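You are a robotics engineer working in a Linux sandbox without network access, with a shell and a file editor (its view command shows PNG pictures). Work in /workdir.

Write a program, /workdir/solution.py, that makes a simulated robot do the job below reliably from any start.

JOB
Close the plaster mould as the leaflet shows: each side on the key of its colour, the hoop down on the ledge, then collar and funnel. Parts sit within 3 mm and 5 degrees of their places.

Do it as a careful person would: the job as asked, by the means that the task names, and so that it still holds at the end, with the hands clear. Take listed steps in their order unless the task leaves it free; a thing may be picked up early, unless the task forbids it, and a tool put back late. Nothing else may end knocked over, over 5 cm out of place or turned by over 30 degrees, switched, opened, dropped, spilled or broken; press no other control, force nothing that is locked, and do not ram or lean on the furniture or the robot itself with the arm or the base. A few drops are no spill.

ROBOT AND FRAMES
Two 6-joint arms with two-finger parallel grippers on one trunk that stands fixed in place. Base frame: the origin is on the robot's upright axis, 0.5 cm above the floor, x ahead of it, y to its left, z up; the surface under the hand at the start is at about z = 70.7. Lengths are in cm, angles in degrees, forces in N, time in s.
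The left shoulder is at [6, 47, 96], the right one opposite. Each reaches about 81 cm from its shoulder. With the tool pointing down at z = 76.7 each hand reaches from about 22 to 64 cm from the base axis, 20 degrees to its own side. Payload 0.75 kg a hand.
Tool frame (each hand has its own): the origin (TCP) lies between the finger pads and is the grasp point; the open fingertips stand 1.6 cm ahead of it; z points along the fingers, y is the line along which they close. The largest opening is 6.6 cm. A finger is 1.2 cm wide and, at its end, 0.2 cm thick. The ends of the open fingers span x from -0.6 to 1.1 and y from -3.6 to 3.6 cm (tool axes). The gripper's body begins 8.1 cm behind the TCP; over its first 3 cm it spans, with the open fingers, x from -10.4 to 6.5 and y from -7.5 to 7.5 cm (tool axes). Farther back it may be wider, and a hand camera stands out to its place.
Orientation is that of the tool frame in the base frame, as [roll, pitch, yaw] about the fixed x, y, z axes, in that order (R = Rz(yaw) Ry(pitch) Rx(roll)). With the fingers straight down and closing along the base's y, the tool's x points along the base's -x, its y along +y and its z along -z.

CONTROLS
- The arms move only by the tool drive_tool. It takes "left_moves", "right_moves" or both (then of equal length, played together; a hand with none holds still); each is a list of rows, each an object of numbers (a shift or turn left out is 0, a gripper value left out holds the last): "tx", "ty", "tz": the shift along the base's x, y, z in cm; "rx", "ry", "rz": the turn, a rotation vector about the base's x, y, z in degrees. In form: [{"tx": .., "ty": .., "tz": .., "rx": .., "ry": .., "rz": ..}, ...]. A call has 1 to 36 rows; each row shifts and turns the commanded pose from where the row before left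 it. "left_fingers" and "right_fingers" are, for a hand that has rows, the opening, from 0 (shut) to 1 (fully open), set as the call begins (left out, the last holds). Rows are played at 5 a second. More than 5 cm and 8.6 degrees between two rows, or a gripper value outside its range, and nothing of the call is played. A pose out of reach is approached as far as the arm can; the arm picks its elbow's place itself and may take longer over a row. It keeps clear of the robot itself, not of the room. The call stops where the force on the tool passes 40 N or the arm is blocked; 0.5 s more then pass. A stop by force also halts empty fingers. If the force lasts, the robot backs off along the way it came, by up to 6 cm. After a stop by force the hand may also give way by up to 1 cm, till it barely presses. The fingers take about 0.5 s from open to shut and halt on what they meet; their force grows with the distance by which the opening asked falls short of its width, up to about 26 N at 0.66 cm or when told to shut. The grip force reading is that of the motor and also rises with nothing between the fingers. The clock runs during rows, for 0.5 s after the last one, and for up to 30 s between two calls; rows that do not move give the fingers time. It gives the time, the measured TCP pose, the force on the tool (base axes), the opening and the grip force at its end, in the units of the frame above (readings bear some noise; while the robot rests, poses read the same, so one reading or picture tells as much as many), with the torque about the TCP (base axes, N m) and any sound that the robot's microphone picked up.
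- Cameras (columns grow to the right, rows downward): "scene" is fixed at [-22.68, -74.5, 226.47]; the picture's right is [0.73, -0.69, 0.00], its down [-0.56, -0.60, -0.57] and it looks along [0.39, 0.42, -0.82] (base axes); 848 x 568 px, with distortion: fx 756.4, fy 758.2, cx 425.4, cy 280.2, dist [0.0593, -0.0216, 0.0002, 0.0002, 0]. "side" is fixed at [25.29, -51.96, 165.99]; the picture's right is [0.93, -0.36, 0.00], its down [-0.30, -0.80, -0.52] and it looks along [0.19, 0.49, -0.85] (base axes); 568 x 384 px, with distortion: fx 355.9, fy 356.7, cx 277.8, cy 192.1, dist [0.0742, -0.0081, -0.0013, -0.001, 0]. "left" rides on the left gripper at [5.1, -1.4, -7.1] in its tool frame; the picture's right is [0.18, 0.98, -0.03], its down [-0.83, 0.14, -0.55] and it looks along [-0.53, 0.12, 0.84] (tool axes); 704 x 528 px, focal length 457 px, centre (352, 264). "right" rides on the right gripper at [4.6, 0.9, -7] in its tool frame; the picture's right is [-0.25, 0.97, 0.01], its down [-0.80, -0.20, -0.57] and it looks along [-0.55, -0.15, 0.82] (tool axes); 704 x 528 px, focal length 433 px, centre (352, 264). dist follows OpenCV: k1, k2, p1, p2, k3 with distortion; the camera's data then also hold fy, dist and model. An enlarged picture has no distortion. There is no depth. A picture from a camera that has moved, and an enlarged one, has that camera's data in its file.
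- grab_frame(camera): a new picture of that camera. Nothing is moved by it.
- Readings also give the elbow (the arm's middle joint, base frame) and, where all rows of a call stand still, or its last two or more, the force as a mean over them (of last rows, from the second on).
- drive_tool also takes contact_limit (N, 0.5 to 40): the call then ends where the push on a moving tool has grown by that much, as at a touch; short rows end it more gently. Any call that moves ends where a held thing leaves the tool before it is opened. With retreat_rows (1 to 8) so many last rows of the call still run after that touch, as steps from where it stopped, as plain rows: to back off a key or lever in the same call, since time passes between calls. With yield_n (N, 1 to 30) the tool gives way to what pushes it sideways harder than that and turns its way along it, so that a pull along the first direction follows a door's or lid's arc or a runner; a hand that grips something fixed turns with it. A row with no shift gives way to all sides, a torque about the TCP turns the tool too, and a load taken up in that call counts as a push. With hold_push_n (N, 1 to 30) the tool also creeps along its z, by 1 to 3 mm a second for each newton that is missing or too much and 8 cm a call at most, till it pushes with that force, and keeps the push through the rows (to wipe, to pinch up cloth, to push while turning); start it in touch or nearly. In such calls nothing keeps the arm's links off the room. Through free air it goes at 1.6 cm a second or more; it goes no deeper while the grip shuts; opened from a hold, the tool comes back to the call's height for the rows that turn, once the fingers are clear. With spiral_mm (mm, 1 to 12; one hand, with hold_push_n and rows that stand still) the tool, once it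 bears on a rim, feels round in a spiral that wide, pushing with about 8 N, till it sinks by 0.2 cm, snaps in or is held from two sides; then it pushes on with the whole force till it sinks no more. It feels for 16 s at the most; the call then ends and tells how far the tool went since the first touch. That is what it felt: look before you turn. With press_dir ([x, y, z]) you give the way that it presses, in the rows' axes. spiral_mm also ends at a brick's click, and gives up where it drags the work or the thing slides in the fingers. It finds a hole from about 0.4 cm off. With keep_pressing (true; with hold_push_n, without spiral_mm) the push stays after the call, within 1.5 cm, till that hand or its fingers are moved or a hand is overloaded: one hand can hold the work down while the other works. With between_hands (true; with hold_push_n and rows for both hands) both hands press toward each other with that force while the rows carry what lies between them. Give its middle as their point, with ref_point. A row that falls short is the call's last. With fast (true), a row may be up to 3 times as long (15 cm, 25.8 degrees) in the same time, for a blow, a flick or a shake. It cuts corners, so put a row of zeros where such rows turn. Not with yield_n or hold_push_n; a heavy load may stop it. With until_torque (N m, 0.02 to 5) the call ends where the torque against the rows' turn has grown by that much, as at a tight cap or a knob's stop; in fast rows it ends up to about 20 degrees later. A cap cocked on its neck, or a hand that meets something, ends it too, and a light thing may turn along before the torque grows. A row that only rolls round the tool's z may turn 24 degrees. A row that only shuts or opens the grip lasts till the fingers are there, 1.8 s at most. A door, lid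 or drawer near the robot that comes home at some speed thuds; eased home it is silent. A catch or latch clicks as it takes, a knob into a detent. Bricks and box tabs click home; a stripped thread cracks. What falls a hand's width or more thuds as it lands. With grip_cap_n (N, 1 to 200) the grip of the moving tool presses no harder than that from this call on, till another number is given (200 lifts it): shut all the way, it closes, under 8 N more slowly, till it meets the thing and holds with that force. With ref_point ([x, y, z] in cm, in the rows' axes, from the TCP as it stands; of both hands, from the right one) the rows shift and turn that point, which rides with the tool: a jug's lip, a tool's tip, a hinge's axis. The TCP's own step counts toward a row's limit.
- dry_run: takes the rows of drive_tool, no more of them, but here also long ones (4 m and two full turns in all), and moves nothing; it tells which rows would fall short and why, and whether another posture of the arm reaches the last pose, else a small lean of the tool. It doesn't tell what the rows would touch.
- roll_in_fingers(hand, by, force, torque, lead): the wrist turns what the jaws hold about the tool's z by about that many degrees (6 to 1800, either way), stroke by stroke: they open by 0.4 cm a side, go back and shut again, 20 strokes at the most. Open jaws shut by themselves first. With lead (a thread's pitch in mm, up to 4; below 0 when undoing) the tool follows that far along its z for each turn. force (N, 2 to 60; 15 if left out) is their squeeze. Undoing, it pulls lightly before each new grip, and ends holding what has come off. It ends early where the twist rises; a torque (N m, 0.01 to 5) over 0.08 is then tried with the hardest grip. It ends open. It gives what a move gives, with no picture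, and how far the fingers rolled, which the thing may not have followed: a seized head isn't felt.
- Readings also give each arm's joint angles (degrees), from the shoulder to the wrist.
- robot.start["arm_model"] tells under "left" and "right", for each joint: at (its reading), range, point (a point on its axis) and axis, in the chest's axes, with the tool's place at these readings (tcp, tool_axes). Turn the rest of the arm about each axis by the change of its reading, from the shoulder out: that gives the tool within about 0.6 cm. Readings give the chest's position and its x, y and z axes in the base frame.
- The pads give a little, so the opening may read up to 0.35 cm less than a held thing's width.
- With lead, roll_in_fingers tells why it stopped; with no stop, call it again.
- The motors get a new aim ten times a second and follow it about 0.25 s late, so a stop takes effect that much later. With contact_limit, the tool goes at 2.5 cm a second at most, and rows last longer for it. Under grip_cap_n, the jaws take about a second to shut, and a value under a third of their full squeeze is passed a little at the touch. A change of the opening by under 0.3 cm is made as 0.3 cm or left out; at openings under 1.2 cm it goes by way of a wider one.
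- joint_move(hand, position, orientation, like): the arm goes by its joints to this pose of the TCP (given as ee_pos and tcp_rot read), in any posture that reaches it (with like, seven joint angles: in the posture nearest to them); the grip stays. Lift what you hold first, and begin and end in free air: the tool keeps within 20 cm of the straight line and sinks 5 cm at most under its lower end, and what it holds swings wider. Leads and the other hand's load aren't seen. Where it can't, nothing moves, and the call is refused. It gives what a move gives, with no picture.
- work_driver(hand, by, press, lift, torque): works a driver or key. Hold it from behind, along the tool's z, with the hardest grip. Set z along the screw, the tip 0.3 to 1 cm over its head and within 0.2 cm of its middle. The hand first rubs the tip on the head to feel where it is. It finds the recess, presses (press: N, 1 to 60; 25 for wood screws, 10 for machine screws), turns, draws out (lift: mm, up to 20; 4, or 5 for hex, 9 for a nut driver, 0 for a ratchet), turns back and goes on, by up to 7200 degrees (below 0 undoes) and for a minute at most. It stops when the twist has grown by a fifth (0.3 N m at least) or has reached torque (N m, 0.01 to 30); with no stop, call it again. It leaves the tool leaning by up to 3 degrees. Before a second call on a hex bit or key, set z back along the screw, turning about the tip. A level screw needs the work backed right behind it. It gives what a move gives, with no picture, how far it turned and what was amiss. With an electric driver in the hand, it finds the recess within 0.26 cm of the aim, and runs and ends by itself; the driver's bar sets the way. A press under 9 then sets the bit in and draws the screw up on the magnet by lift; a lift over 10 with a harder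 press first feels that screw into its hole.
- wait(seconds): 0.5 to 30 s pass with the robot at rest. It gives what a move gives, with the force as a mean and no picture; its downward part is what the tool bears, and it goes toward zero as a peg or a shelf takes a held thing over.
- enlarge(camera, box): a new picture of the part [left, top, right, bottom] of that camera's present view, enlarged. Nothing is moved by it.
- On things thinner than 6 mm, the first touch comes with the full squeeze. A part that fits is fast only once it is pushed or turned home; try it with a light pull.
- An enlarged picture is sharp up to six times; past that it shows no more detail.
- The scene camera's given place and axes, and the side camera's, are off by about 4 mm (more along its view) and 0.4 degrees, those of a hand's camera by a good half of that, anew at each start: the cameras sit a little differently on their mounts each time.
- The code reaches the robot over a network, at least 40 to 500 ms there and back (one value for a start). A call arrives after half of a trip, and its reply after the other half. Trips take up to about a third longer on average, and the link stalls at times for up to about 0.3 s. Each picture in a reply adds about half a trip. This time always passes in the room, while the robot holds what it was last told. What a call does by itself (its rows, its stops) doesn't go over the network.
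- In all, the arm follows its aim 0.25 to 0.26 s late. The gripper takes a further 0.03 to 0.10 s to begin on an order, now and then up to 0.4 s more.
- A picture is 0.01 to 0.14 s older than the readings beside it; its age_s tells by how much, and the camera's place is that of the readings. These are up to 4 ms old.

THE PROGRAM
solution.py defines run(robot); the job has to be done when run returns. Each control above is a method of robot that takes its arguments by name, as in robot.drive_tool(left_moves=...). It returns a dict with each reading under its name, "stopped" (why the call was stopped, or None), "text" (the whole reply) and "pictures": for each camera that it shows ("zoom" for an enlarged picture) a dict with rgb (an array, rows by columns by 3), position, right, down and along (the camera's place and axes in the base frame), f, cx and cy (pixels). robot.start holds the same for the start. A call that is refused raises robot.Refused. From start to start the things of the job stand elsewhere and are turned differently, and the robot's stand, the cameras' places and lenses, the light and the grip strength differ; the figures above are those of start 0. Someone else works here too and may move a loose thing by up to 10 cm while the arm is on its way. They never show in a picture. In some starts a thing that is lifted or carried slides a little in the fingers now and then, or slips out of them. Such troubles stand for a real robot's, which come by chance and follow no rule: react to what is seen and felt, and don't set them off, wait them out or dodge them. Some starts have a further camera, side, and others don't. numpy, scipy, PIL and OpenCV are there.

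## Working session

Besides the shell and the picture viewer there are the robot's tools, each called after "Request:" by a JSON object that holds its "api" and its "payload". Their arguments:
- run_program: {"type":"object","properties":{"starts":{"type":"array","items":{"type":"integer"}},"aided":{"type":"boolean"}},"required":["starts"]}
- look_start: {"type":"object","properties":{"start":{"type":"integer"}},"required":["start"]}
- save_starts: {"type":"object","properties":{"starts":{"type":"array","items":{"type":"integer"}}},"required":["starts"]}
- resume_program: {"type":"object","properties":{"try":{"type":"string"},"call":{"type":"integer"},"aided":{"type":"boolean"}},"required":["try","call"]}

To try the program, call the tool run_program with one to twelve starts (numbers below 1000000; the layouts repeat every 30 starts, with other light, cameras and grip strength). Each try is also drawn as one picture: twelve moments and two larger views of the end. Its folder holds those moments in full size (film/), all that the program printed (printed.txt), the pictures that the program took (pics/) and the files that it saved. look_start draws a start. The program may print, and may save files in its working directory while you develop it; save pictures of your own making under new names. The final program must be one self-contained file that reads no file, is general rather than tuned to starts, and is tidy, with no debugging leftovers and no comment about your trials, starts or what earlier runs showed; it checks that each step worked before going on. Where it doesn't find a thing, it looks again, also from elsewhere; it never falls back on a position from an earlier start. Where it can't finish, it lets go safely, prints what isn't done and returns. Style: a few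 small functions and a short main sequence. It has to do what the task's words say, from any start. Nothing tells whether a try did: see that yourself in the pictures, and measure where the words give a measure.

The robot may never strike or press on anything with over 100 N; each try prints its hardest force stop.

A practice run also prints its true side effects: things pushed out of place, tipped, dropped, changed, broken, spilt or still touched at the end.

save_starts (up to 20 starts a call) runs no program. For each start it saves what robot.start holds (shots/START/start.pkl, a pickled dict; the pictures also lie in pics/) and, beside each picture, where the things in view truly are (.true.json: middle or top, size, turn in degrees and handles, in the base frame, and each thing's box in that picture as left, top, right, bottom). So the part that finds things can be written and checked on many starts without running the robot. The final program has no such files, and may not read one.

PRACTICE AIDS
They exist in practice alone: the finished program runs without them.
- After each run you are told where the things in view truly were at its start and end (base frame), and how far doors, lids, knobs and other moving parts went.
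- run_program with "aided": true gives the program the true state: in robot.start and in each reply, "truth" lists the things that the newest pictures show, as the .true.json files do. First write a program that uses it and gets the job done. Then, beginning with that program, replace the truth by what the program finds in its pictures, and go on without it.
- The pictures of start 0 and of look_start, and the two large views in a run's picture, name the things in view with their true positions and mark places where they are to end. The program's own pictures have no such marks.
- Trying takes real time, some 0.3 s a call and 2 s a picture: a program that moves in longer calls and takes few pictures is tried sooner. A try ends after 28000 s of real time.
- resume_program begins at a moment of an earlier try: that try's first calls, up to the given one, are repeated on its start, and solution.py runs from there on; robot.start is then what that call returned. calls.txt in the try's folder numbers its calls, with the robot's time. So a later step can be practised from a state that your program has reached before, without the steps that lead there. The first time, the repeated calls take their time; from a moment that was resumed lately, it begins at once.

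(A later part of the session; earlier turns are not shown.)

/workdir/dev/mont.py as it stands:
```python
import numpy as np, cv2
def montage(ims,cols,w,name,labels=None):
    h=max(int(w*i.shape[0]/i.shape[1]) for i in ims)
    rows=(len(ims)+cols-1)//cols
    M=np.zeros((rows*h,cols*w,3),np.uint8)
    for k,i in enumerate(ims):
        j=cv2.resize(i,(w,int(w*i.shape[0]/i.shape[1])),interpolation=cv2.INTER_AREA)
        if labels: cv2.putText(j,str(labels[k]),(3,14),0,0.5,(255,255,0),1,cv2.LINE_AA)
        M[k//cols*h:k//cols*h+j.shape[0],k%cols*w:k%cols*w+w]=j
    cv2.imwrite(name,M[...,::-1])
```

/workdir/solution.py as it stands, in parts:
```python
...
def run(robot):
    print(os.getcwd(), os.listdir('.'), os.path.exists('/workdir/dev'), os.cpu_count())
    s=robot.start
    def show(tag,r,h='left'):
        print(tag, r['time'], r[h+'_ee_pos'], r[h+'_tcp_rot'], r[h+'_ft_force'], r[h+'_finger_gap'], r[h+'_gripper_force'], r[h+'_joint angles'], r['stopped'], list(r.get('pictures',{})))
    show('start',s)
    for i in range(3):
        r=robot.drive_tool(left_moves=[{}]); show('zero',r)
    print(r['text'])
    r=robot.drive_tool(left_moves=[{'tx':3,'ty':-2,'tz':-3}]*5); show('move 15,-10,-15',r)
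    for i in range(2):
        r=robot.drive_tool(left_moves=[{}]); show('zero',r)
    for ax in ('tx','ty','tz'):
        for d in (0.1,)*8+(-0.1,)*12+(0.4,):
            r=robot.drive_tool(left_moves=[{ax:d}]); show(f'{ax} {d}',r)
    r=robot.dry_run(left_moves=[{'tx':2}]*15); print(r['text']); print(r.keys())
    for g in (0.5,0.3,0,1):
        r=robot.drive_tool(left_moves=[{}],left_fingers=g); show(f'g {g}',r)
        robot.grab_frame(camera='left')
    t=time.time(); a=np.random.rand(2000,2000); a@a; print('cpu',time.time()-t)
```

Request:
{"api": "run_program", "payload": {"starts": [0]}}

```text
start 0: the program ran to its end; ended at 78 s after 78 calls; force stops 0; side effects: none; picture: runs/005_start0/film.png
truly, at the start (base frame, cm): red-striped mould side middle [56.6, -14.1, 75.8], turned 78.0 degrees; blue-striped mould side middle [58.5, 18.4, 75.8], turned -84.0 degrees; green-striped mould side middle [42.0, 15.0, 75.8], turned -174.0 degrees; black-striped mould side middle [40.7, -21.6, 75.8], turned -125.0 degrees; mould hoop middle [49.4, 34.4, 72.6], turned 62.0 degrees; mould collar middle [59.1, -34.7, 73.0], turned 176.0 degrees; slip funnel middle [44.7, -36.4, 74.5], turned 60.0 degrees; mould foot middle [53.5, 1.7, 73.4], turned -91.0 degrees; grey project board middle [53.5, 1.7, 71.2], turned -91.0 degrees
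truly, at the end (base frame, cm): red-striped mould side middle [56.6, -14.1, 75.8], turned 78.0 degrees; blue-striped mould side middle [58.5, 18.4, 75.8], turned -84.0 degrees; green-striped mould side middle [42.0, 15.0, 75.8], turned -174.0 degrees; black-striped mould side middle [40.7, -21.6, 75.8], turned -125.0 degrees; mould hoop middle [49.4, 34.4, 72.6], turned 62.0 degrees; mould collar middle [59.1, -34.7, 73.0], turned 176.0 degrees; slip funnel middle [44.7, -36.4, 74.5], turned 60.0 degrees; mould foot middle [53.5, 1.7, 73.4], turned -91.0 degrees; grey project board middle [53.5, 1.7, 71.2], turned -91.0 degrees; middle desk unit top drawer middle [43.5, 2.5, 59.7], slid to 4.86 (shut 0.0, open 31.3); leaflet middle [78.3, 1.0, 83.9], turned -86.0 degrees; middle desk unit third drawer middle [47.7, 2.4, 45.1], slid to 0.0 (shut 0.0, open 31.3)
truly, parts that move: middle desk unit top drawer slides from 0 (shut) to 313 (open) mm: 48.6 at the start, 48.6 to 48.6 on the way, 48.6 at the end; middle desk unit third drawer slides from 0 (shut) to 313 (open) mm: 0 at the start, 0 to 0 on the way, 0 at the end
.1, 44.8] None []
tz -0.1 58.9 [45.8, 7.25, 88.73] [178.2, -1.8, 179.9] [-0.7, 0.9, -3.1] 6.6 0.1 [45.0, 51.5, 0.0, 41.1, 0.0, 90.1, 44.8] None []
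tz -0.1 60.0 [45.86, 7.19, 88.77] [178.3, -1.7, 179.9] [4.5, -3.7, -1.1] 6.6 0.1 [45.0, 51.5, 0.0, 40.9, 0.0, 90.0, 44.8] None []
tz -0.1 61.0 [45.87, 7.19, 88.77] [178.4, -1.6, 179.9] [-2.4, 3.8, -1.3] 6.6 0.1 [45.0, 51.5, 0.0, 41.0, 0.0, 89.9, 44.8] None []
tz -0.1 62.0 [45.89, 7.15, 88.78] [178.5, -1.5, 179.9] [1.9, -2.2, -0.8] 6.6 0.0 [45.0, 51.5, 0.0, 40.9, 0.0, 89.7, 44.8] None []
tz -0.1 63.0 [45.96, 7.07, 88.74] [178.7, -1.3, 179.9] [6.6, -6.0, 0.2] 6.6 0.1 [45.0, 51.5, 0.0, 41.0, 0.0, 89.4, 44.8] None []
tz -0.1 64.0 [45.97, 7.08, 88.56] [178.7, -1.3, 179.9] [6.7, -7.0, 0.7] 6.6 0.1 [45.0, 51.5, 0.0, 41.3, 0.0, 89.1, 44.8] None []
tz -0.1 65.0 [45.94, 7.08, 88.48] [178.6, -1.3, 179.9] [7.0, -6.8, 0.4] 6.6 0.0 [45.0, 51.6, 0.0, 41.4, 0.0, 88.9, 44.8] None []
tz -0.1 66.0 [45.93, 7.09, 88.47] [178.6, -1.3, 179.9] [-0.7, 0.2, -1.7] 6.6 0.0 [45.0, 51.5, 0.0, 41.5, 0.0, 88.9, 44.8] None []
tz -0.1 67.0 [45.91, 7.12, 88.18] [178.5, -1.4, 179.9] [6.6, -7.3, 0.5] 6.6 0.0 [45.0, 51.6, 0.0, 41.9, 0.0, 88.5, 44.8] None []
tz -0.1 68.0 [45.91, 7.13, 88.17] [178.5, -1.4, 179.9] [4.0, -3.7, 0.3] 6.6 0.1 [45.0, 51.6, 0.0, 42.0, 0.0, 88.5, 44.8] None []
tz -0.1 69.1 [45.95, 7.08, 88.17] [178.7, -1.3, 179.9] [5.3, -6.1, 1.9] 6.6 0.1 [45.0, 51.6, 0.0, 41.9, 0.0, 88.4, 44.8] None []
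tz -0.1 70.1 [45.94, 7.09, 87.96] [178.6, -1.4, 179.9] [6.9, -7.1, -0.3] 6.6 0.0 [45.0, 51.6, 0.0, 42.3, 0.0, 88.1, 44.8] None []
tz 0.4 71.1 [45.83, 7.21, 87.92] [178.3, -1.7, 179.9] [5.3, -4.9, -1.2] 6.6 0.1 [45.0, 51.6, 0.0, 42.4, 0.0, 88.4, 44.8] None []
left hand would fall short: row 2, 3, 4, 5, 6, 7, 8, 9, 10, 11, 12, 13, 14, 15 (row 2: the arm is stretched; short by 0.9 cm and 0.0 degrees; no clear posture reaches the last pose from here)
dict_keys(['stopped', 'text', 'left hand would fall short', 'pictures'])
g 0.5 72.6 [45.83, 7.21, 87.93] [178.3, -1.7, 179.9] [4.2, -3.7, -1.4] 3.3 0.0 [45.0, 51.6, 0.0, 42.4, 0.0, 88.4, 44.8] None []
g 0.3 74.3 [45.83, 7.21, 87.93] [178.3, -1.7, 179.9] [4.6, -5.0, -0.5] 1.99 0.2 [45.0, 51.6, 0.0, 42.4, 0.0, 88.4, 44.8] None []
g 0 75.9 [45.83, 7.21, 87.93] [178.3, -1.7, 179.9] [4.5, -4.0, -0.4] 0.0 20.4 [45.0, 51.6, 0.0, 42.4, 0.0, 88.4, 44.8] None []
g 1 77.8 [45.83, 7.21, 87.93] [178.3, -1.7, 179.9] [4.4, -3.9, -1.8] 6.57 0.1 [45.0, 51.6, 0.0, 42.4, 0.0, 88.4, 44.8] None []
cpu 0.26917243003845215
```

```bash
cd /workdir && head -68 runs/005_start0/printed.txt | cut -c1-140 | sed 's/None \[\]//'
```

```text
/workdir/runs/005_start0 ['.link', 'solution.py', 'printed.txt', 'pics'] True 2
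start 0.0 [31.08, 16.93, 104.41] [179.0, -0.8, 179.8] [-0.7, 0.1, -0.6] 6.6 0.1 [50.1, 7.1, 0.0, 84.2, 0.0, 90.0, 49.9] None ['scene', 'righ
zero 0.9 [31.03, 17.02, 104.4] [178.8, -1.0, 179.8] [-1.9, 2.7, -0.7] 6.6 0.2 [50.1, 7.1, 0.0, 84.2, 0.0, 90.3, 49.9] 
zero 1.9 [31.03, 17.02, 104.4] [178.8, -1.0, 179.8] [-1.7, 2.0, -1.3] 6.6 0.2 [50.1, 7.1, 0.0, 84.2, 0.0, 90.3, 49.9] 
zero 2.9 [31.03, 17.02, 104.4] [178.8, -1.0, 179.8] [-2.0, 2.4, -2.2] 6.6 0.0 [50.1, 7.1, 0.0, 84.2, 0.0, 90.3, 49.9] 
time: 2.9
left_ee_pos: [31.03, 17.02, 104.4]
left_tcp_rot: [178.8, -1.0, 179.8]
left_ft_force: [-2.0, 2.4, -2.2]
left_mean force: [-1.97, 2.3, -1.49]
left_torque: [-0.08, 0.01, 0.01]
left_finger_gap: 6.6
left_gripper_force: 0.0
left_joint angles: [50.1, 7.1, 0.0, 84.2, 0.0, 90.3, 49.9]
left_elbow: [12.2, 39.58, 124.99]
right_ee_pos: [36.86, -19.61, 98.95]
right_tcp_rot: [-179.3, -0.8, -179.9]
right_ft_force: [2.0, 1.5, 1.4]
right_mean force: [2.03, 1.82, 0.85]
right_torque: [-0.06, 0.02, -0.04]
right_finger_gap: 6.6
right_gripper_force: 0.0
right_joint angles: [41.6, 12.1, 0.0, 87.9, 0.0, 81.2, 41.4]
right_elbow: [15.0, -38.99, 124.1]
left joints allow a turn about the tool's z of: [220.0, -120.0]
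chest position: [0.01, -0.01, 96.0]
chest axes: [[1.0, 0.0, 0.0], [0.0, 1.0, 0.0], [0.0, 0.0, 1.0]]
move 15,-10,-15 4.9 [45.48, 7.13, 89.06] [178.7, -1.3, 179.8] [-8.1, 8.1, -1.7] 6.6 0.0 [45.3, 49.9, 0.0, 43.4, 0.0, 88.5, 45.1] 
zero 5.8 [45.6, 7.02, 89.04] [179.0, -1.0, 179.8] [-1.9, 0.9, 0.9] 6.6 0.0 [45.3, 50.0, 0.0, 43.3, 0.0, 88.2, 45.1] 
zero 6.8 [45.6, 7.02, 89.04] [179.0, -1.0, 179.8] [0.0, 0.5, 1.6] 6.6 0.0 [45.3, 50.0, 0.0, 43.3, 0.0, 88.2, 45.1] 
tx 0.1 7.8 [45.58, 7.04, 89.04] [179.0, -1.0, 179.8] [-6.2, 5.6, -0.4] 6.6 0.0 [45.3, 50.0, 0.0, 43.3, 0.0, 88.2, 45.1] 
tx 0.1 8.9 [45.78, 7.07, 89.04] [178.9, -1.0, 179.8] [-8.9, 8.9, -0.9] 6.6 0.2 [45.1, 50.4, 0.0, 42.4, 0.0, 88.7, 44.9] 
tx 0.1 9.9 [45.83, 7.05, 89.07] [178.9, -1.0, 179.8] [-7.7, 8.5, -0.9] 6.6 0.1 [45.1, 50.6, 0.0, 42.0, 0.0, 88.9, 44.9] 
tx 0.1 11.1 [45.94, 7.06, 89.1] [179.0, -1.0, 179.8] [-8.6, 8.3, -0.5] 6.6 0.1 [45.0, 50.8, 0.0, 41.6, 0.0, 89.0, 44.8] 
tx 0.1 12.1 [46.01, 7.01, 89.13] [178.9, -1.1, 179.8] [-8.2, 8.9, -0.9] 6.6 0.1 [45.0, 51.2, 0.0, 40.8, 0.0, 89.5, 44.8] 
tx 0.1 13.2 [46.16, 6.98, 89.13] [178.9, -1.1, 179.8] [-9.2, 7.9, -0.4] 6.6 0.0 [44.9, 51.8, 0.0, 39.7, 0.0, 90.0, 44.7] 
tx 0.1 14.1 [46.24, 6.96, 89.11] [178.9, -1.0, 179.8] [-9.1, 8.5, -1.1] 6.6 0.0 [44.9, 52.0, 0.0, 39.3, 0.0, 90.2, 44.6] 
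tx 0.1 15.2 [46.4, 6.96, 89.12] [179.0, -1.0, 179.8] [-9.7, 9.0, -0.9] 6.6 0.0 [44.8, 52.4, 0.0, 38.5, 0.0, 90.6, 44.5] 
tx -0.1 16.2 [46.41, 6.95, 89.13] [179.0, -1.0, 179.8] [-5.8, 4.9, 0.2] 6.6 0.1 [44.8, 52.5, 0.0, 38.4, 0.0, 90.6, 44.5] 
tx -0.1 17.2 [46.45, 6.9, 89.05] [179.1, -0.9, 179.8] [3.2, -4.0, -0.2] 6.6 0.1 [44.8, 52.5, 0.0, 38.4, 0.0, 90.4, 44.5] 
tx -0.1 18.1 [46.4, 6.93, 88.82] [179.0, -1.0, 179.8] [4.7, -4.2, 1.6] 6.6 0.2 [44.8, 52.6, 0.0, 38.8, 0.0, 90.1, 44.5] 
tx -0.1 19.2 [46.35, 6.99, 88.57] [178.8, -1.2, 179.8] [6.6, -5.9, 0.8] 6.6 0.0 [44.8, 52.6, 0.0, 39.2, 0.0, 89.9, 44.5] 
tx -0.1 20.2 [46.21, 7.12, 88.07] [178.4, -1.6, 179.8] [9.0, -8.4, -0.4] 6.6 0.0 [44.8, 52.7, 0.0, 40.1, 0.0, 89.5, 44.5] 
tx -0.1 21.2 [46.2, 7.13, 88.02] [178.4, -1.6, 179.8] [9.4, -8.8, 0.6] 6.6 0.1 [44.8, 52.7, 0.0, 40.2, 0.0, 89.5, 44.5] 
tx -0.1 22.2 [46.13, 7.2, 87.75] [178.3, -1.7, 179.8] [9.3, -9.2, -0.9] 6.6 0.0 [44.8, 52.5, 0.0, 40.9, 0.0, 89.0, 44.5] 
tx -0.1 23.2 [46.07, 7.27, 87.8] [178.2, -1.8, 179.8] [10.0, -9.8, -1.1] 6.6 0.1 [44.8, 52.2, 0.0, 41.5, 0.0, 88.8, 44.5] 
tx -0.1 24.3 [45.99, 7.35, 87.82] [178.2, -1.8, 179.9] [9.6, -8.4, -0.4] 6.6 0.0 [44.8, 51.8, 0.0, 42.2, 0.0, 88.5, 44.6] 
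tx -0.1 25.3 [45.91, 7.3, 87.76] [178.2, -1.8, 179.9] [9.8, -8.9, 0.2] 6.6 0.0 [44.8, 51.8, 0.0, 42.4, 0.0, 88.4, 44.7] 
tx -0.1 26.3 [45.82, 7.37, 87.82] [178.2, -1.8, 180.0] [8.4, -8.3, -1.2] 6.6 0.0 [44.9, 51.4, 0.0, 43.0, 0.0, 88.1, 44.8] 
tx -0.1 27.3 [45.69, 7.41, 87.92] [178.2, -1.7, 179.9] [11.1, -9.1, -0.3] 6.6 0.0 [44.9, 51.0, 0.0, 43.7, 0.0, 87.9, 44.8] 
tx 0.4 28.3 [45.8, 7.28, 88.49] [178.5, -1.5, 179.9] [-5.3, 4.9, -1.2] 6.6 0.0 [44.9, 50.8, 0.0, 42.8, 0.0, 88.6, 44.8] 
ty 0.1 29.3 [45.81, 7.27, 88.52] [178.5, -1.5, 179.9] [-1.6, 2.2, -0.6] 6.6 0.1 [44.9, 50.8, 0.0, 42.7, 0.0, 88.6, 44.8] 
ty 0.1 30.4 [45.86, 7.23, 88.51] [178.7, -1.3, 179.9] [5.1, -7.3, 1.5] 6.6 0.0 [44.9, 50.9, 0.0, 42.6, 0.0, 88.4, 44.8] 
ty 0.1 31.3 [45.85, 7.25, 88.41] [178.6, -1.4, 179.9] [6.5, -6.6, 1.0] 6.6 0.0 [44.9, 50.9, 0.0, 42.8, 0.0, 88.3, 44.8] 
ty 0.1 32.4 [45.74, 7.39, 87.95] [178.3, -1.7, 179.9] [9.5, -9.4, 0.1] 6.6 0.0 [44.9, 50.9, 0.0, 43.6, 0.0, 87.9, 44.8] 
ty 0.1 33.4 [45.72, 7.4, 87.82] [178.2, -1.7, 179.9] [8.9, -9.8, -0.4] 6.6 0.1 [44.9, 50.9, 0.0, 43.9, 0.0, 87.7, 44.7] 
ty 0.1 34.4 [45.68, 7.55, 87.8] [178.3, -1.7, 179.9] [8.8, -9.3, 0.0] 6.6 0.0 [44.8, 50.5, 0.0, 44.7, 0.0, 87.3, 44.6] 
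ty 0.1 35.4 [45.64, 7.7, 87.85] [178.2, -1.8, 179.9] [9.3, -10.2, 0.0] 6.6 0.0 [44.8, 50.1, 0.0, 45.3, 0.0, 87.1, 44.5] 
ty 0.1 36.4 [45.64, 7.7, 87.84] [178.2, -1.8, 179.9] [9.3, -9.6, -0.8] 6.6 0.0 [44.8, 50.1, 0.0, 45.3, 0.0, 87.1, 44.5] 
ty -0.1 37.4 [45.64, 7.7, 87.84] [178.2, -1.8, 179.9] [8.6, -9.3, 0.0] 6.6 0.1 [44.8, 50.1, 0.0, 45.3, 0.0, 87.1, 44.5] 
ty -0.1 38.4 [45.63, 7.72, 87.84] [178.2, -1.8, 179.9] [2.1, -3.4, -1.5] 6.6 0.1 [44.8, 50.1, 0.0, 45.4, 0.0, 87.1, 44.5] 
ty -0.1 39.4 [45.61, 7.74, 87.92] [178.1, -1.9, 179.9] [-2.8, 2.3, -2.0] 6.6 0.1 [44.8, 50.1, 0.0, 45.3, 0.0, 87.3, 44.5] 
ty -0.1 40.4 [45.69, 7.67, 88.12] [178.3, -1.7, 179.9] [-3.8, 3.4, -1.6] 6.6 0.1 [44.8, 50.1, 0.0, 45.0, 0.0, 87.4, 44.5] 
ty -0.1 41.4 [45.68, 7.66, 88.2] [178.3, -1.7, 179.9] [-3.3, 3.9, -1.9] 6.6 0.2 [44.8, 50.1, 0.0, 44.8, 0.0, 87.6, 44.5] 
ty -0.1 42.5 [45.82, 7.52, 88.64] [178.7, -1.3, 179.8] [-6.7, 7.2, -0.1] 6.6 0.0 [44.8, 50.0, 0.0, 44.0, 0.0, 87.9, 44.5] 
ty -0.1 43.6 [45.9, 7.44, 89.01] [178.9, -1.1, 179.8] [-7.0, 8.2, -0.9] 6.6 0.0 [44.8, 50.0, 0.0, 43.4, 0.0, 88.3, 44.5] 
ty -0.1 44.6 [46.02, 7.33, 89.1] [178.9, -1.0, 179.8] [-8.3, 8.2, -1.3] 6.6 0.1 [44.8, 50.3, 0.0, 42.5, 0.0, 88.7, 44.5] 
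ty -0.1 45.6 [46.05, 7.3, 89.01] [178.9, -1.0, 179.9] [-8.8, 8.4, -0.7] 6.6 0.0 [44.8, 50.6, 0.0, 42.2, 0.0, 88.7, 44.6] 
```

```bash
cd /workdir && python3 -c "
import pickle,sys
sys.path.insert(0,'dev')
from mont import *
import glob
L=[cv2.imread(f)[...,::-1] for f in sorted(glob.glob('runs/005_start0/pics/*left.png'))[1:]]
montage(L,4,440,'v/a.jpg')
T,o=pickle.load(open('runs/004_start2/zooms.pkl','rb'))
L=[p['rgb'][:,138:710] for c,n,p in o if c=='scene' and any(k in n for k in ('hoop','foot','black'))]
montage(L,3,572,'v/b.jpg')
"
```

```text
(no output)
```

View /workdir/v/a.jpg

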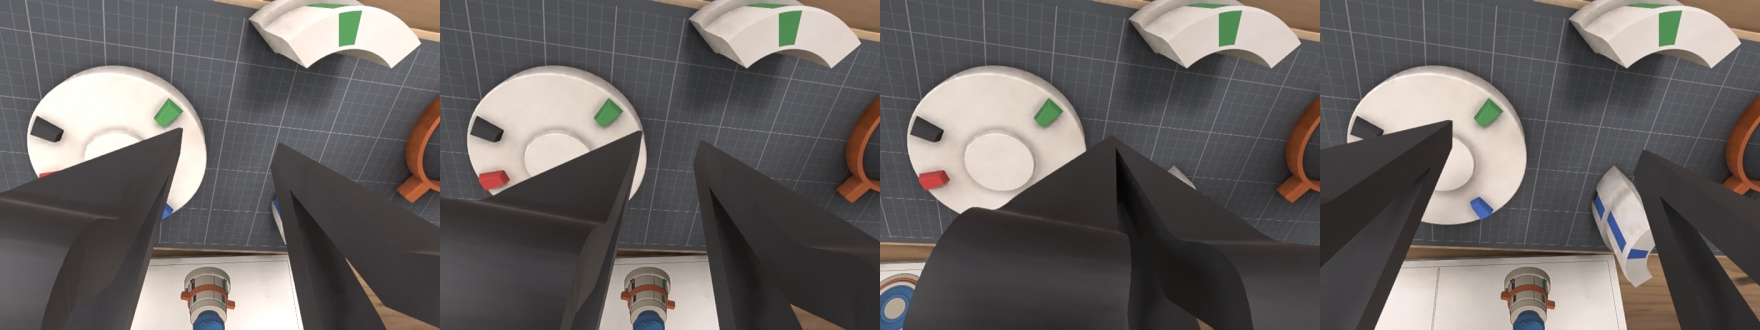

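View /workdir/v/b.jpg

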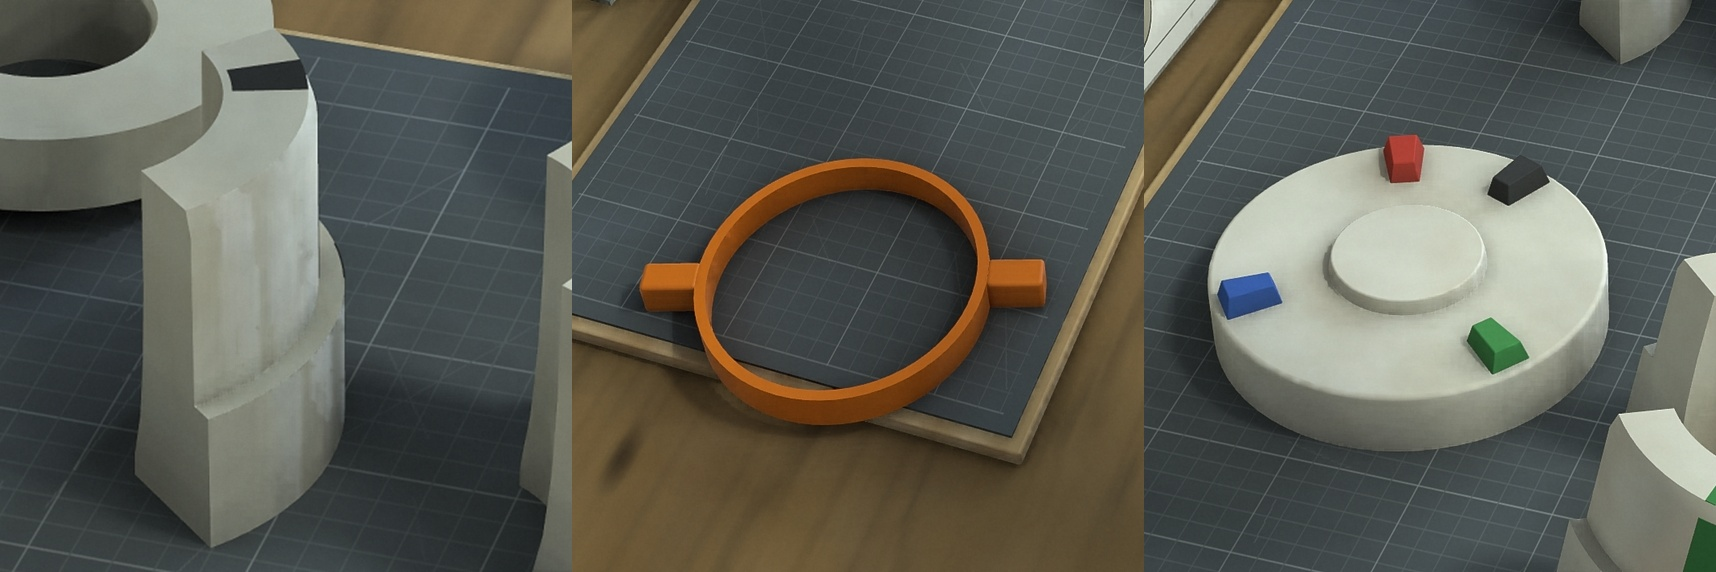

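```bash
cd /workdir && cat > dev/geo.py <<'E'
import numpy as np, cv2
from scipy.spatial.transform import Rotation as Ro
PLASTER,RED,BLUE,GREEN,BLACK,ORANGE,SKY,ANY=range(8)
def unit(v): return v/np.maximum(np.linalg.norm(v,axis=-1,keepdims=True),1e-12)
def pose(p=(0,0,0),r=(0,0,0)):
    T=np.eye(4); T[:3,:3]=Ro.from_rotvec(r).as_matrix(); T[:3,3]=p; return T
def app(T,P): return P@T[:3,:3].T+T[:3,3]
class Mesh:
    def __init__(s): s.V=[]; s.F=[]; s.C=[]; s.blocks=[]
    def lathe(s,prof,ang,col,closed):
        prof=np.array(prof,float); s.prof=prof; s.half=None if closed else np.radians(ang[-1])
        a=np.radians(ang); K=len(prof); n=len(a)
        s.V+=[(r*np.cos(t),r*np.sin(t),z) for t in a for r,z in prof]
        for i in range(n if closed else n-1):
            j=(i+1)%n
            for k in range(K):
                l=(k+1)%K
                s.F.append([i*K+k,j*K+k,j*K+l,i*K+l]); s.C.append(col(i,k))
        if not closed:
            s.F+=[list(range(K)),list(range(n*K-1,(n-1)*K-1,-1))]; s.C+=[PLASTER]*2
    def block(s,ang,lo,hi,col):
        # lo/hi: (r0,r1,w0,w1,z)
        b=len(s.V); R=Ro.from_euler('z',ang,degrees=True)
        for r0,r1,w0,w1,z in (lo,hi):
            s.V+=list(R.apply([(r0,-w0,z),(r1,-w1,z),(r1,w1,z),(r0,w0,z)]))
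        s.blocks.append(len(s.F))
        for f in ([3,2,1,0],[4,5,6,7],[0,1,5,4],[1,2,6,5],[2,3,7,6],[3,0,4,7]):
            s.F.append([b+i for i in f]); s.C.append(col)
D=dict(
 s_r0=2.8,s_r1=3.05,s_r2=3.25,s_r3=3.4,s_r4=3.35,s_r5=3.2,s_R0=6.0,s_R1=6.0,s_zl=3.2,s_R2=5.4,s_R3=5.35,s_zc=7.4,s_R4=5.1,s_H=8.05,s_half=44.8,s_zn=0.9,s_w=6.5,s_rn=4.3,s_ti=3.35,s_to=5.05,
 a_red=-22.,a_blue=-7.,a_green=7.,a_black=22.,
 f_R=7.0,f_c=0.1,f_H=2.4,f_b0=2.75,f_b1=2.5,f_bH=2.95,k_r0=4.4,k_r1=6.3,k_w0=.5,k_w1=.68,k_t0=4.6,k_t1=6.2,k_v0=.3,k_v1=.42,k_H=3.22,
 h_r=5.5,h_r0=5.6,h_R=6.03,h_H=1.7,e_r=8.35,e_w=.6,e_z0=0.05,e_z1=1.65,
 c_R=5.32,c_H=2.55,c_z=0.7,c_r=2.2,c_rc=2.35,c_zc=2.35,
 n_R=4.55,n_r=4.25,n_H=5.5,n_z1=4.3,n_zi=4.3,n_R2=2.9,n_z2=1.6,n_R3=2.95,n_z3=1.3,n_Rs=2.1,n_rs=1.75,n_ri=2.55,n_z4=1.7,n_z5=1.3)
def mesh(name,d):
    m=Mesh(); g=type('G',(),d)
    full=np.arange(0,360,5.)
    if name in('red','blue','green','black'):
        c=dict(red=RED,blue=BLUE,green=GREEN,black=BLACK)[name]; a=d['a_'+name]
        n0=dict(red=4,blue=7,green=10,black=13)[name]
        ang=np.r_[np.linspace(-g.s_half,a-g.s_w,n0),a,np.linspace(a+g.s_w,g.s_half,17-n0)]
        prof=[(g.s_r0,0),(g.s_rn,0),(g.s_R0,0),(g.s_R0+(g.s_R1-g.s_R0)*g.s_zn/g.s_zl,g.s_zn),(g.s_R1,g.s_zl),(g.s_R2,g.s_zl),(g.s_R3,g.s_zc),(g.s_R4,g.s_H),(g.s_ti,g.s_H),(g.s_r5,g.s_H),(g.s_r4,g.s_H*.8),(g.s_r3,g.s_H*.6),(g.s_r2,g.s_H*.4),(g.s_r1,g.s_H*.2)]
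        m.lathe(prof,ang,lambda i,k:PLASTER if i not in(n0-1,n0) else c if k in(3,5,7) else ANY if k in(1,2) else PLASTER,False)
    if name=='foot':
        m.lathe([(.01,0),(g.f_R,0),(g.f_R,g.f_H-g.f_c),(g.f_R-g.f_c,g.f_H),(g.f_b0,g.f_H),(g.f_b1,g.f_bH),(.01,g.f_bH)],full,lambda i,k:PLASTER,True)
        for n,c,a in(('red',RED,45),('blue',BLUE,135),('green',GREEN,225),('black',BLACK,315)):
            m.block(a+d['a_'+n],(g.k_r0,g.k_r1,g.k_w0,g.k_w1,g.f_H),(g.k_t0,g.k_t1,g.k_v0,g.k_v1,g.k_H),c)
    if name=='hoop':
        m.lathe([(g.h_r0,0),(g.h_R,0),(g.h_R,g.h_H),(g.h_r,g.h_H)],full,lambda i,k:ORANGE,True)
        for a in(90,270): m.block(a,(g.h_R-.1,g.e_r,g.e_w,g.e_w,g.e_z0),(g.h_R-.1,g.e_r,g.e_w,g.e_w,g.e_z1),ORANGE)
    if name=='collar':
        m.lathe([(g.c_r,0),(2.9,0),(3.1,g.c_z),(g.c_R,g.c_z),(g.c_R,g.c_H),(g.c_rc,g.c_H),(g.c_r,g.c_zc)],full,lambda i,k:PLASTER,True)
    if name=='funnel':
        m.lathe([(g.n_rs,0),(g.n_Rs,0),(g.n_Rs,g.n_z3),(g.n_R3,g.n_z3),(g.n_R2,g.n_z2),(g.n_R,g.n_z1),(g.n_R,g.n_H),(g.n_r,g.n_H),(g.n_r,g.n_zi),(g.n_ri,g.n_z4),(g.n_rs,g.n_z5)],full,lambda i,k:SKY,True)
    m.V=np.array(m.V,float); return m
class Shape:
    def __init__(s,m,step=.25):
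        V=m.V; N=np.array([unit(np.cross(V[f],np.roll(V[f],-1,0)).sum(0)) for f in m.F]); C=np.array(m.C)
        half={(a,b):i for i,f in enumerate(m.F) for a,b in zip(f,f[1:]+f[:1])}
        E=[]
        for (a,b),i in half.items():
            if a<b:
                L=np.linalg.norm(V[a]-V[b]); n=max(1,round(L/step))
                if L>.12: E+=[(a,b,i,half[b,a],(k+.5)/n) for k in range(n)]
        E=np.array(E); s.a,s.b,i,j=E[:,:4].T.astype(int); s.t=E[:,4:]
        s.N1,s.N2,s.C1,s.C2=N[i],N[j],C[i],C[j]; s.P=s.points(V); s.T=unit(V[s.b]-V[s.a])
        s.sharp=((s.N1*s.N2).sum(1)<.8)|(s.C1!=s.C2)
        s.half=m.half
        s.planes=[(N[k:k+6],np.array([N[q]@V[m.F[q][0]] for q in range(k,k+6)])) for k in m.blocks]
        im=np.zeros((1000,1000),np.uint8); pr=m.prof.copy(); pr[pr[:,0]<.02,0]=-1
        cv2.fillPoly(im,[np.round((pr+(0,5))*50*16).astype(np.int32)],1,shift=4)
        s.tab=(cv2.distanceTransform(1-im,cv2.DIST_L2,5)-cv2.distanceTransform(im,cv2.DIST_L2,5))/50
    def points(s,V): return V[s.a]*(1-s.t)+V[s.b]*s.t
    def sdf(s,P):
        r=np.hypot(P[...,0],P[...,1])
        d=s.tab[np.clip((P[...,2]+5)*50+.5,0,999).astype(int),np.clip(r*50+.5,0,999).astype(int)]
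        if s.half: d=np.maximum(d,np.abs(P[...,1])*np.cos(s.half)-P[...,0]*np.sin(s.half))
        for n,o in s.planes: d=np.minimum(d,(P@n.T-o).max(-1))
        return d
    def visible(s,eye):
        v=unit(eye-s.P); f1=(v*s.N1).sum(1); f2=(v*s.N2).sum(1)
        k=np.flatnonzero(((f1>0)!=(f2>0))|((f1>0)&s.sharp))
        p=s.P[k]+.08*unit(s.N1[k]+s.N2[k])
        ok=s.sdf(p[:,None]+v[k,None]*np.arange(0,14,.15)[:,None]).min(1)>-.01
        return k[ok]
class View:
    def __init__(s,p):
        s.rgb=p['rgb']; s.im=cv2.GaussianBlur(s.rgb.astype(np.float32),(0,0),.8)
        s.T=np.eye(4); s.T[:3,:3]=Ro.from_matrix(np.array([p['right'],p['down'],p['along']]).T).as_matrix(); s.T[:3,3]=p['position']
        s.f=p['f']; s.c=np.array([p['cx'],p['cy']])
    def proj(s,X,T=None):
        T=s.T if T is None else T
        q=(X-T[:3,3])@T[:3,:3]; return q[...,:2]/q[...,2:]*s.f+s.c
def search(v,uv,n,L):
    d=np.arange(-L-1,L+2.); t=n[:,::-1]*(1,-1)
    pr=0
    for w in(-2,0,2):
        m=(uv[:,None]+w*t[:,None]+n[:,None]*d[:,None]).astype(np.float32)
        pr=pr+cv2.remap(v.im,m[...,0],m[...,1],cv2.INTER_LINEAR,borderMode=cv2.BORDER_REPLICATE)/3
    g=np.linalg.norm(pr[:,2:]-pr[:,:-2],axis=2); d=d[1:-1]
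    pk=np.zeros_like(g,bool); pk[:,1:-1]=(g[:,1:-1]>=g[:,2:])&(g[:,1:-1]>g[:,:-2])
    sc=pk*g**2/(g**2+15**2)*np.exp(-.5*(d/(L/2))**2)
    k=np.clip(sc.argmax(1),1,len(d)-2); i=np.arange(len(k))
    a,b,c=g[i,k-1],g[i,k],g[i,k+1]
    return d[k]+np.clip(.5*(a-c)/np.minimum(a-2*b+c,-1e-6),-.5,.5), pk[i,k]*b**2/(b**2+15**2)
E
cat > dev/fitdims.py <<'E'
import sys,pickle,json,os,glob
sys.path.insert(0,'/workdir/dev')
from geo import *
from mont import montage
def short(n): return n.split('-')[0] if 'striped' in n else n.split()[-1]
names=['red','blue','green','black','hoop','collar','funnel','foot']
if os.path.exists('dev/dims.json'): D.update(json.load(open('dev/dims.json')))
def centre(n,d):
    V=mesh(n,d).V; c=(V.max(0)+V.min(0))/2
    return c
S=[]
for f in sorted(glob.glob('runs/00[46]_start*/zooms.pkl')):
    T,o=pickle.load(open(f,'rb')); T={short(t['name']):t for t in T}
    sc=(T['foot']['size'][0]+T['hoop']['size'][1]+T['hoop']['size'][0]+T['collar']['size'][0]+T['funnel']['size'][0])/(14+16.66+12.08+10.62+9.08)
    st=dict(sc=sc,sc0=sc,B={},B0={},cam={},cam0={},obs=[],tag=f.split('/')[1][4:])
    for n in names:
        t=T[n]
        if t['tilt']==0: st['B'][n]=pose(t['centre'],(0,0,np.radians(t['yaw']))); st['B0'][n]=(st['B'][n].copy(),[.03,.03,.03,.001,.001,.005])
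        elif n=='funnel' and t['tilt']==58:
            az={'start21':-75,'start25':-175}[st['tag']]
            st['B'][n]=pose(t['centre'],(0,0,np.radians(az)))@pose(r=(0,np.radians(58),0)); st['B0'][n]=(st['B'][n].copy(),[.03,.03,.03,.3,.3,.3])
    for c,n,p in o:
        n=short(n)
        if n in st['B']:
            v=View(p); st['obs'].append((c,n,v)); st['cam'][c]=v.T.copy(); st['cam0'][c]=v.T.copy()
    S.append(st)
keys=list(D); D0=dict(D)
def step(Lcm,dims,draw=False):
    M={n:mesh(n,D) for n in names}; SH={n:Shape(M[n]) for n in names}; CE={n:centre(n,D) for n in names}
    dP={n:{} for n in names}
    if dims:
        for k in keys:
            d=dict(D); d[k]+=1e-3
            for n in names:
                V=mesh(n,d).V
                if np.abs(V-M[n].V).max()>0: dP[n][k]=(SH[n].points(V)-(V.max(0)+V.min(0))/2-SH[n].P+CE[n])/1e-3
    idx={}; N=len(keys)
    for i,st in enumerate(S):
        idx[i,'sc']=N; N+=1
        for k in list(st['B'])+list(st['cam']): idx[i,k]=N; N+=6
    H=np.zeros((N,N)); b=np.zeros(N); ims=[];lab=[]; res=[]
    for i,st in enumerate(S):
        for c,n,v in st['obs']:
            B=st['B'][n]; Tc=st['cam'][c]; sh=SH[n]; sc=st['sc']
            k=sh.visible(app(np.linalg.inv(B),Tc[:3,3])/sc+CE[n])
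            X=app(B,(sh.P[k]-CE[n])*sc); uv=v.proj(X,Tc); t=unit(v.proj(X+.01*sh.T[k]@B[:3,:3].T,Tc)-uv); nn=t[:,::-1]*(1,-1)
            px=v.f/np.linalg.norm(B[:3,3]-Tc[:3,3]); L=max(3,int(Lcm*px))
            d,w=search(v,uv,nn,L)
            g=np.stack([((v.proj(X+e*.01,Tc)-uv)*nn).sum(1)/.01 for e in np.eye(3)],1)
            dark=cv2.remap(cv2.dilate(v.im.max(2),np.ones((9,9))),uv[None,:,0].astype(np.float32),uv[None,:,1].astype(np.float32),1)[0]<95
            w=w/(1+(d/(L/4))**2)/(L/2)**2*~dark
            J=[g,np.cross(X-B[:3,3],g),-g,-np.cross(X-Tc[:3,3],g),((X-B[:3,3])*g).sum(1)[:,None]/sc]
            ii=list(range(idx[i,n],idx[i,n]+6))+list(range(idx[i,c],idx[i,c]+6))+[idx[i,'sc']]
            for q,p in dP[n].items(): J.append(((p[k]*sc@B[:3,:3].T)*g).sum(1)[:,None]); ii.append(keys.index(q))
            J=np.hstack(J); H[np.ix_(ii,ii)]+=J.T@(J*w[:,None]); b[ii]+=J.T@(w*d); res.append(np.median(np.abs(d))/px)
            if draw:
                im=v.rgb.copy()
                for p in uv: cv2.circle(im,tuple(np.round(p*16).astype(int)),20,(0,255,255),-1,cv2.LINE_AA,4)
                h,ww=im.shape[:2]; ims.append(im[:,(ww-h)//2:(ww+h)//2]); lab.append((st['tag'],c,n))
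        def prior(j,T,T0,sg):
            e=np.r_[T0[:3,3]-T[:3,3],Ro.from_matrix(T0[:3,:3]@T[:3,:3].T).as_rotvec()]; w=1/np.array(sg)**2
            H[range(j,j+6),range(j,j+6)]+=w; b[j:j+6]+=w*e
        for n in st['B']: prior(idx[i,n],st['B'][n],*st['B0'][n])
        for c in st['cam']: prior(idx[i,c],st['cam'][c],st['cam0'][c],[.4]*3+[.006]*3)
        j=idx[i,'sc']; H[j,j]+=1/.001**2; b[j]+=(st['sc0']-st['sc'])/.001**2
    for j,k in enumerate(keys): w=1/(.3 if k[0]!='a' and k not in('s_half','s_w') else 3)**2; H[j,j]+=w; b[j]+=w*(D0[k]-D[k])
    x=np.linalg.solve(H,b)
    for j,k in enumerate(keys): D[k]+=x[j]
    for i,st in enumerate(S):
        st['sc']+=x[idx[i,'sc']]
        for dd in(st['B'],st['cam']):
            for k,T in dd.items():
                e=x[idx[i,k]:idx[i,k]+6]; T[:3,3]+=e[:3]; T[:3,:3]=Ro.from_rotvec(e[3:]).as_matrix()@T[:3,:3]
    print(Lcm,np.round(np.percentile(res,[25,50,75,90]),3),flush=True)
    return ims,lab
if os.path.exists('dev/state.pkl'):
    old=pickle.load(open('dev/state.pkl','rb'))
    for st in S:
        if st['tag'] in old: st.update(old[st['tag']])
else:
    for L in [2]*6+[1]*6+[.6]*4: step(L,False)
for L in eval(sys.argv[1]): step(L,True)
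ims,lab=step(.1,True,True)
pickle.dump({st['tag']:{k:st[k] for k in('B','cam','sc')} for st in S},open('dev/state.pkl','wb'))
json.dump(D,open('dev/dims.json','w'))
print({k:round(float(v),3) for k,v in D.items()})
for st in S:
    print(st['tag'],round(st['sc'],4),round(st['sc0'],4),[(np.round(st['cam'][c][:3,3]-st['cam0'][c][:3,3],2),np.round(np.degrees(Ro.from_matrix(st['cam'][c][:3,:3]@st['cam0'][c][:3,:3].T).as_rotvec()),2)) for c in st['cam']])
pickle.dump((ims,lab),open('/tmp/ims.pkl','wb'))
k=[i for i,l in enumerate(lab) if (l[0]=='start1' and l[1]=='scene') or l==('start21','scene','funnel')]
montage([ims[i] for i in k],4,480,'v/a.jpg')
E
time python3 dev/fitdims.py "[.6]*4+[.4]*5+[.25]*5+[.15]*4"
```

```text
2 [0.22  0.322 0.536 0.674]
2 [0.136 0.257 0.435 0.612]
2 [0.103 0.191 0.346 0.546]
2 [0.078 0.143 0.259 0.55 ]
2 [0.07  0.109 0.188 0.418]
2 [0.065 0.091 0.18  0.334]
1 [0.054 0.071 0.112 0.189]
1 [0.05  0.061 0.102 0.178]
1 [0.049 0.059 0.099 0.177]
1 [0.049 0.059 0.098 0.175]
1 [0.048 0.059 0.099 0.17 ]
1 [0.049 0.06  0.097 0.171]
0.6 [0.045 0.053 0.071 0.121]
0.6 [0.042 0.051 0.068 0.111]
0.6 [0.042 0.051 0.066 0.11 ]
0.6 [0.042 0.05  0.065 0.108]
0.6 [0.042 0.05  0.065 0.11 ]
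0.6 [0.017 0.023 0.039 0.079]
0.6 [0.011 0.016 0.035 0.071]
0.6 [0.011 0.016 0.034 0.061]
0.4 [0.011 0.015 0.033 0.05 ]
0.4 [0.008 0.011 0.029 0.047]
0.4 [0.008 0.011 0.028 0.044]
0.4 [0.007 0.011 0.027 0.044]
0.4 [0.007 0.011 0.027 0.045]
0.25 [0.007 0.01  0.023 0.035]
0.25 [0.005 0.008 0.018 0.033]
0.25 [0.005 0.008 0.016 0.032]
0.25 [0.005 0.007 0.014 0.033]
0.25 [0.005 0.007 0.013 0.031]
0.15 [0.005 0.007 0.012 0.026]
0.15 [0.004 0.005 0.011 0.025]
0.15 [0.004 0.005 0.01  0.025]
0.15 [0.004 0.005 0.01  0.025]
0.1 [0.004 0.005 0.01  0.022]
{'s_r0': 2.846, 's_r1': 3.125, 's_r2': 3.347, 's_r3': 3.439, 's_r4': 3.474, 's_r5': 3.492, 's_R0': 6.054, 's_R1': 6.055, 's_zl': 3.32, 's_R2': 5.489, 's_R3': 5.489, 's_zc': 7.478, 's_R4': 5.3, 's_H': 8.048, 's_half': 44.487, 's_zn': 0.831, 's_w': 6.568, 's_rn': 4.3, 's_ti': 3.492, 's_to': 5.05, 'a_red': -22.471, 'a_blue': -7.487, 'a_green': 7.447, 'a_black': 22.559, 'f_R': 6.999, 'f_c': 0.003, 'f_H': 2.346, 'f_b0': 2.733, 'f_b1': 2.664, 'f_bH': 2.981, 'k_r0': 4.647, 'k_r1': 6.666, 'k_w0': 0.539, 'k_w1': 0.778, 'k_t0': 4.866, 'k_t1': 6.506, 'k_v0': 0.386, 'k_v1': 0.518, 'k_H': 3.19, 'h_r': 5.571, 'h_r0': 5.654, 'h_R': 6.043, 'h_H': 1.673, 'e_r': 8.292, 'e_w': 0.641, 'e_z0': 0.072, 'e_z1': 1.573, 'c_R': 5.304, 'c_H': 2.525, 'c_z': 0.624, 'c_r': 2.436, 'c_rc': 2.593, 'c_zc': 2.268, 'n_R': 4.545, 'n_r': 4.232, 'n_H': 5.49, 'n_z1': 4.007, 'n_zi': 4.3, 'n_R2': 3.112, 'n_z2': 1.319, 'n_R3': 2.959, 'n_z3': 1.354, 'n_Rs': 2.266, 'n_rs': 2.062, 'n_ri': 2.55, 'n_z4': 1.7, 'n_z5': 1.065}
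start1 1.0892 1.089 [(array([ 0.07, -0.91,  0.42]), array([0.65, 0.4 , 0.56])), (array([-0.12, -0.21,  0.3 ]), array([0.02, 0.05, 0.05]))]
start2 0.9861 0.9865 [(array([-0.22,  0.08,  0.25]), array([ 0.19,  0.1 , -0.35])), (array([0.12, 0.06, 0.45]), array([-0.18, -0.01, -0.01]))]
start21 1.0866 1.0858 [(array([ 0.44, -0.19, -0.7 ]), array([ 0.14,  0.31, -0.16])), (array([-0.18,  0.17, -0.44]), array([-0.03,  0.03, -0.11]))]
start25 0.9828 0.9833 [(array([-0.01,  0.43, -0.36]), array([-0.21, -0.17,  0.24])), (array([-0.  ,  0.12,  0.11]), array([ 0.01,  0.18, -0.12]))]
start5 1.0685 1.0682 [(array([ 0.22,  0.63, -0.34]), array([-0.07, -0.22, -0.13])), (array([0.11, 0.26, 0.3 ]), array([-0.02,  0.12,  0.11]))]
real	1m4.751s
user	1m3.853s
sys	0m0.968s
```

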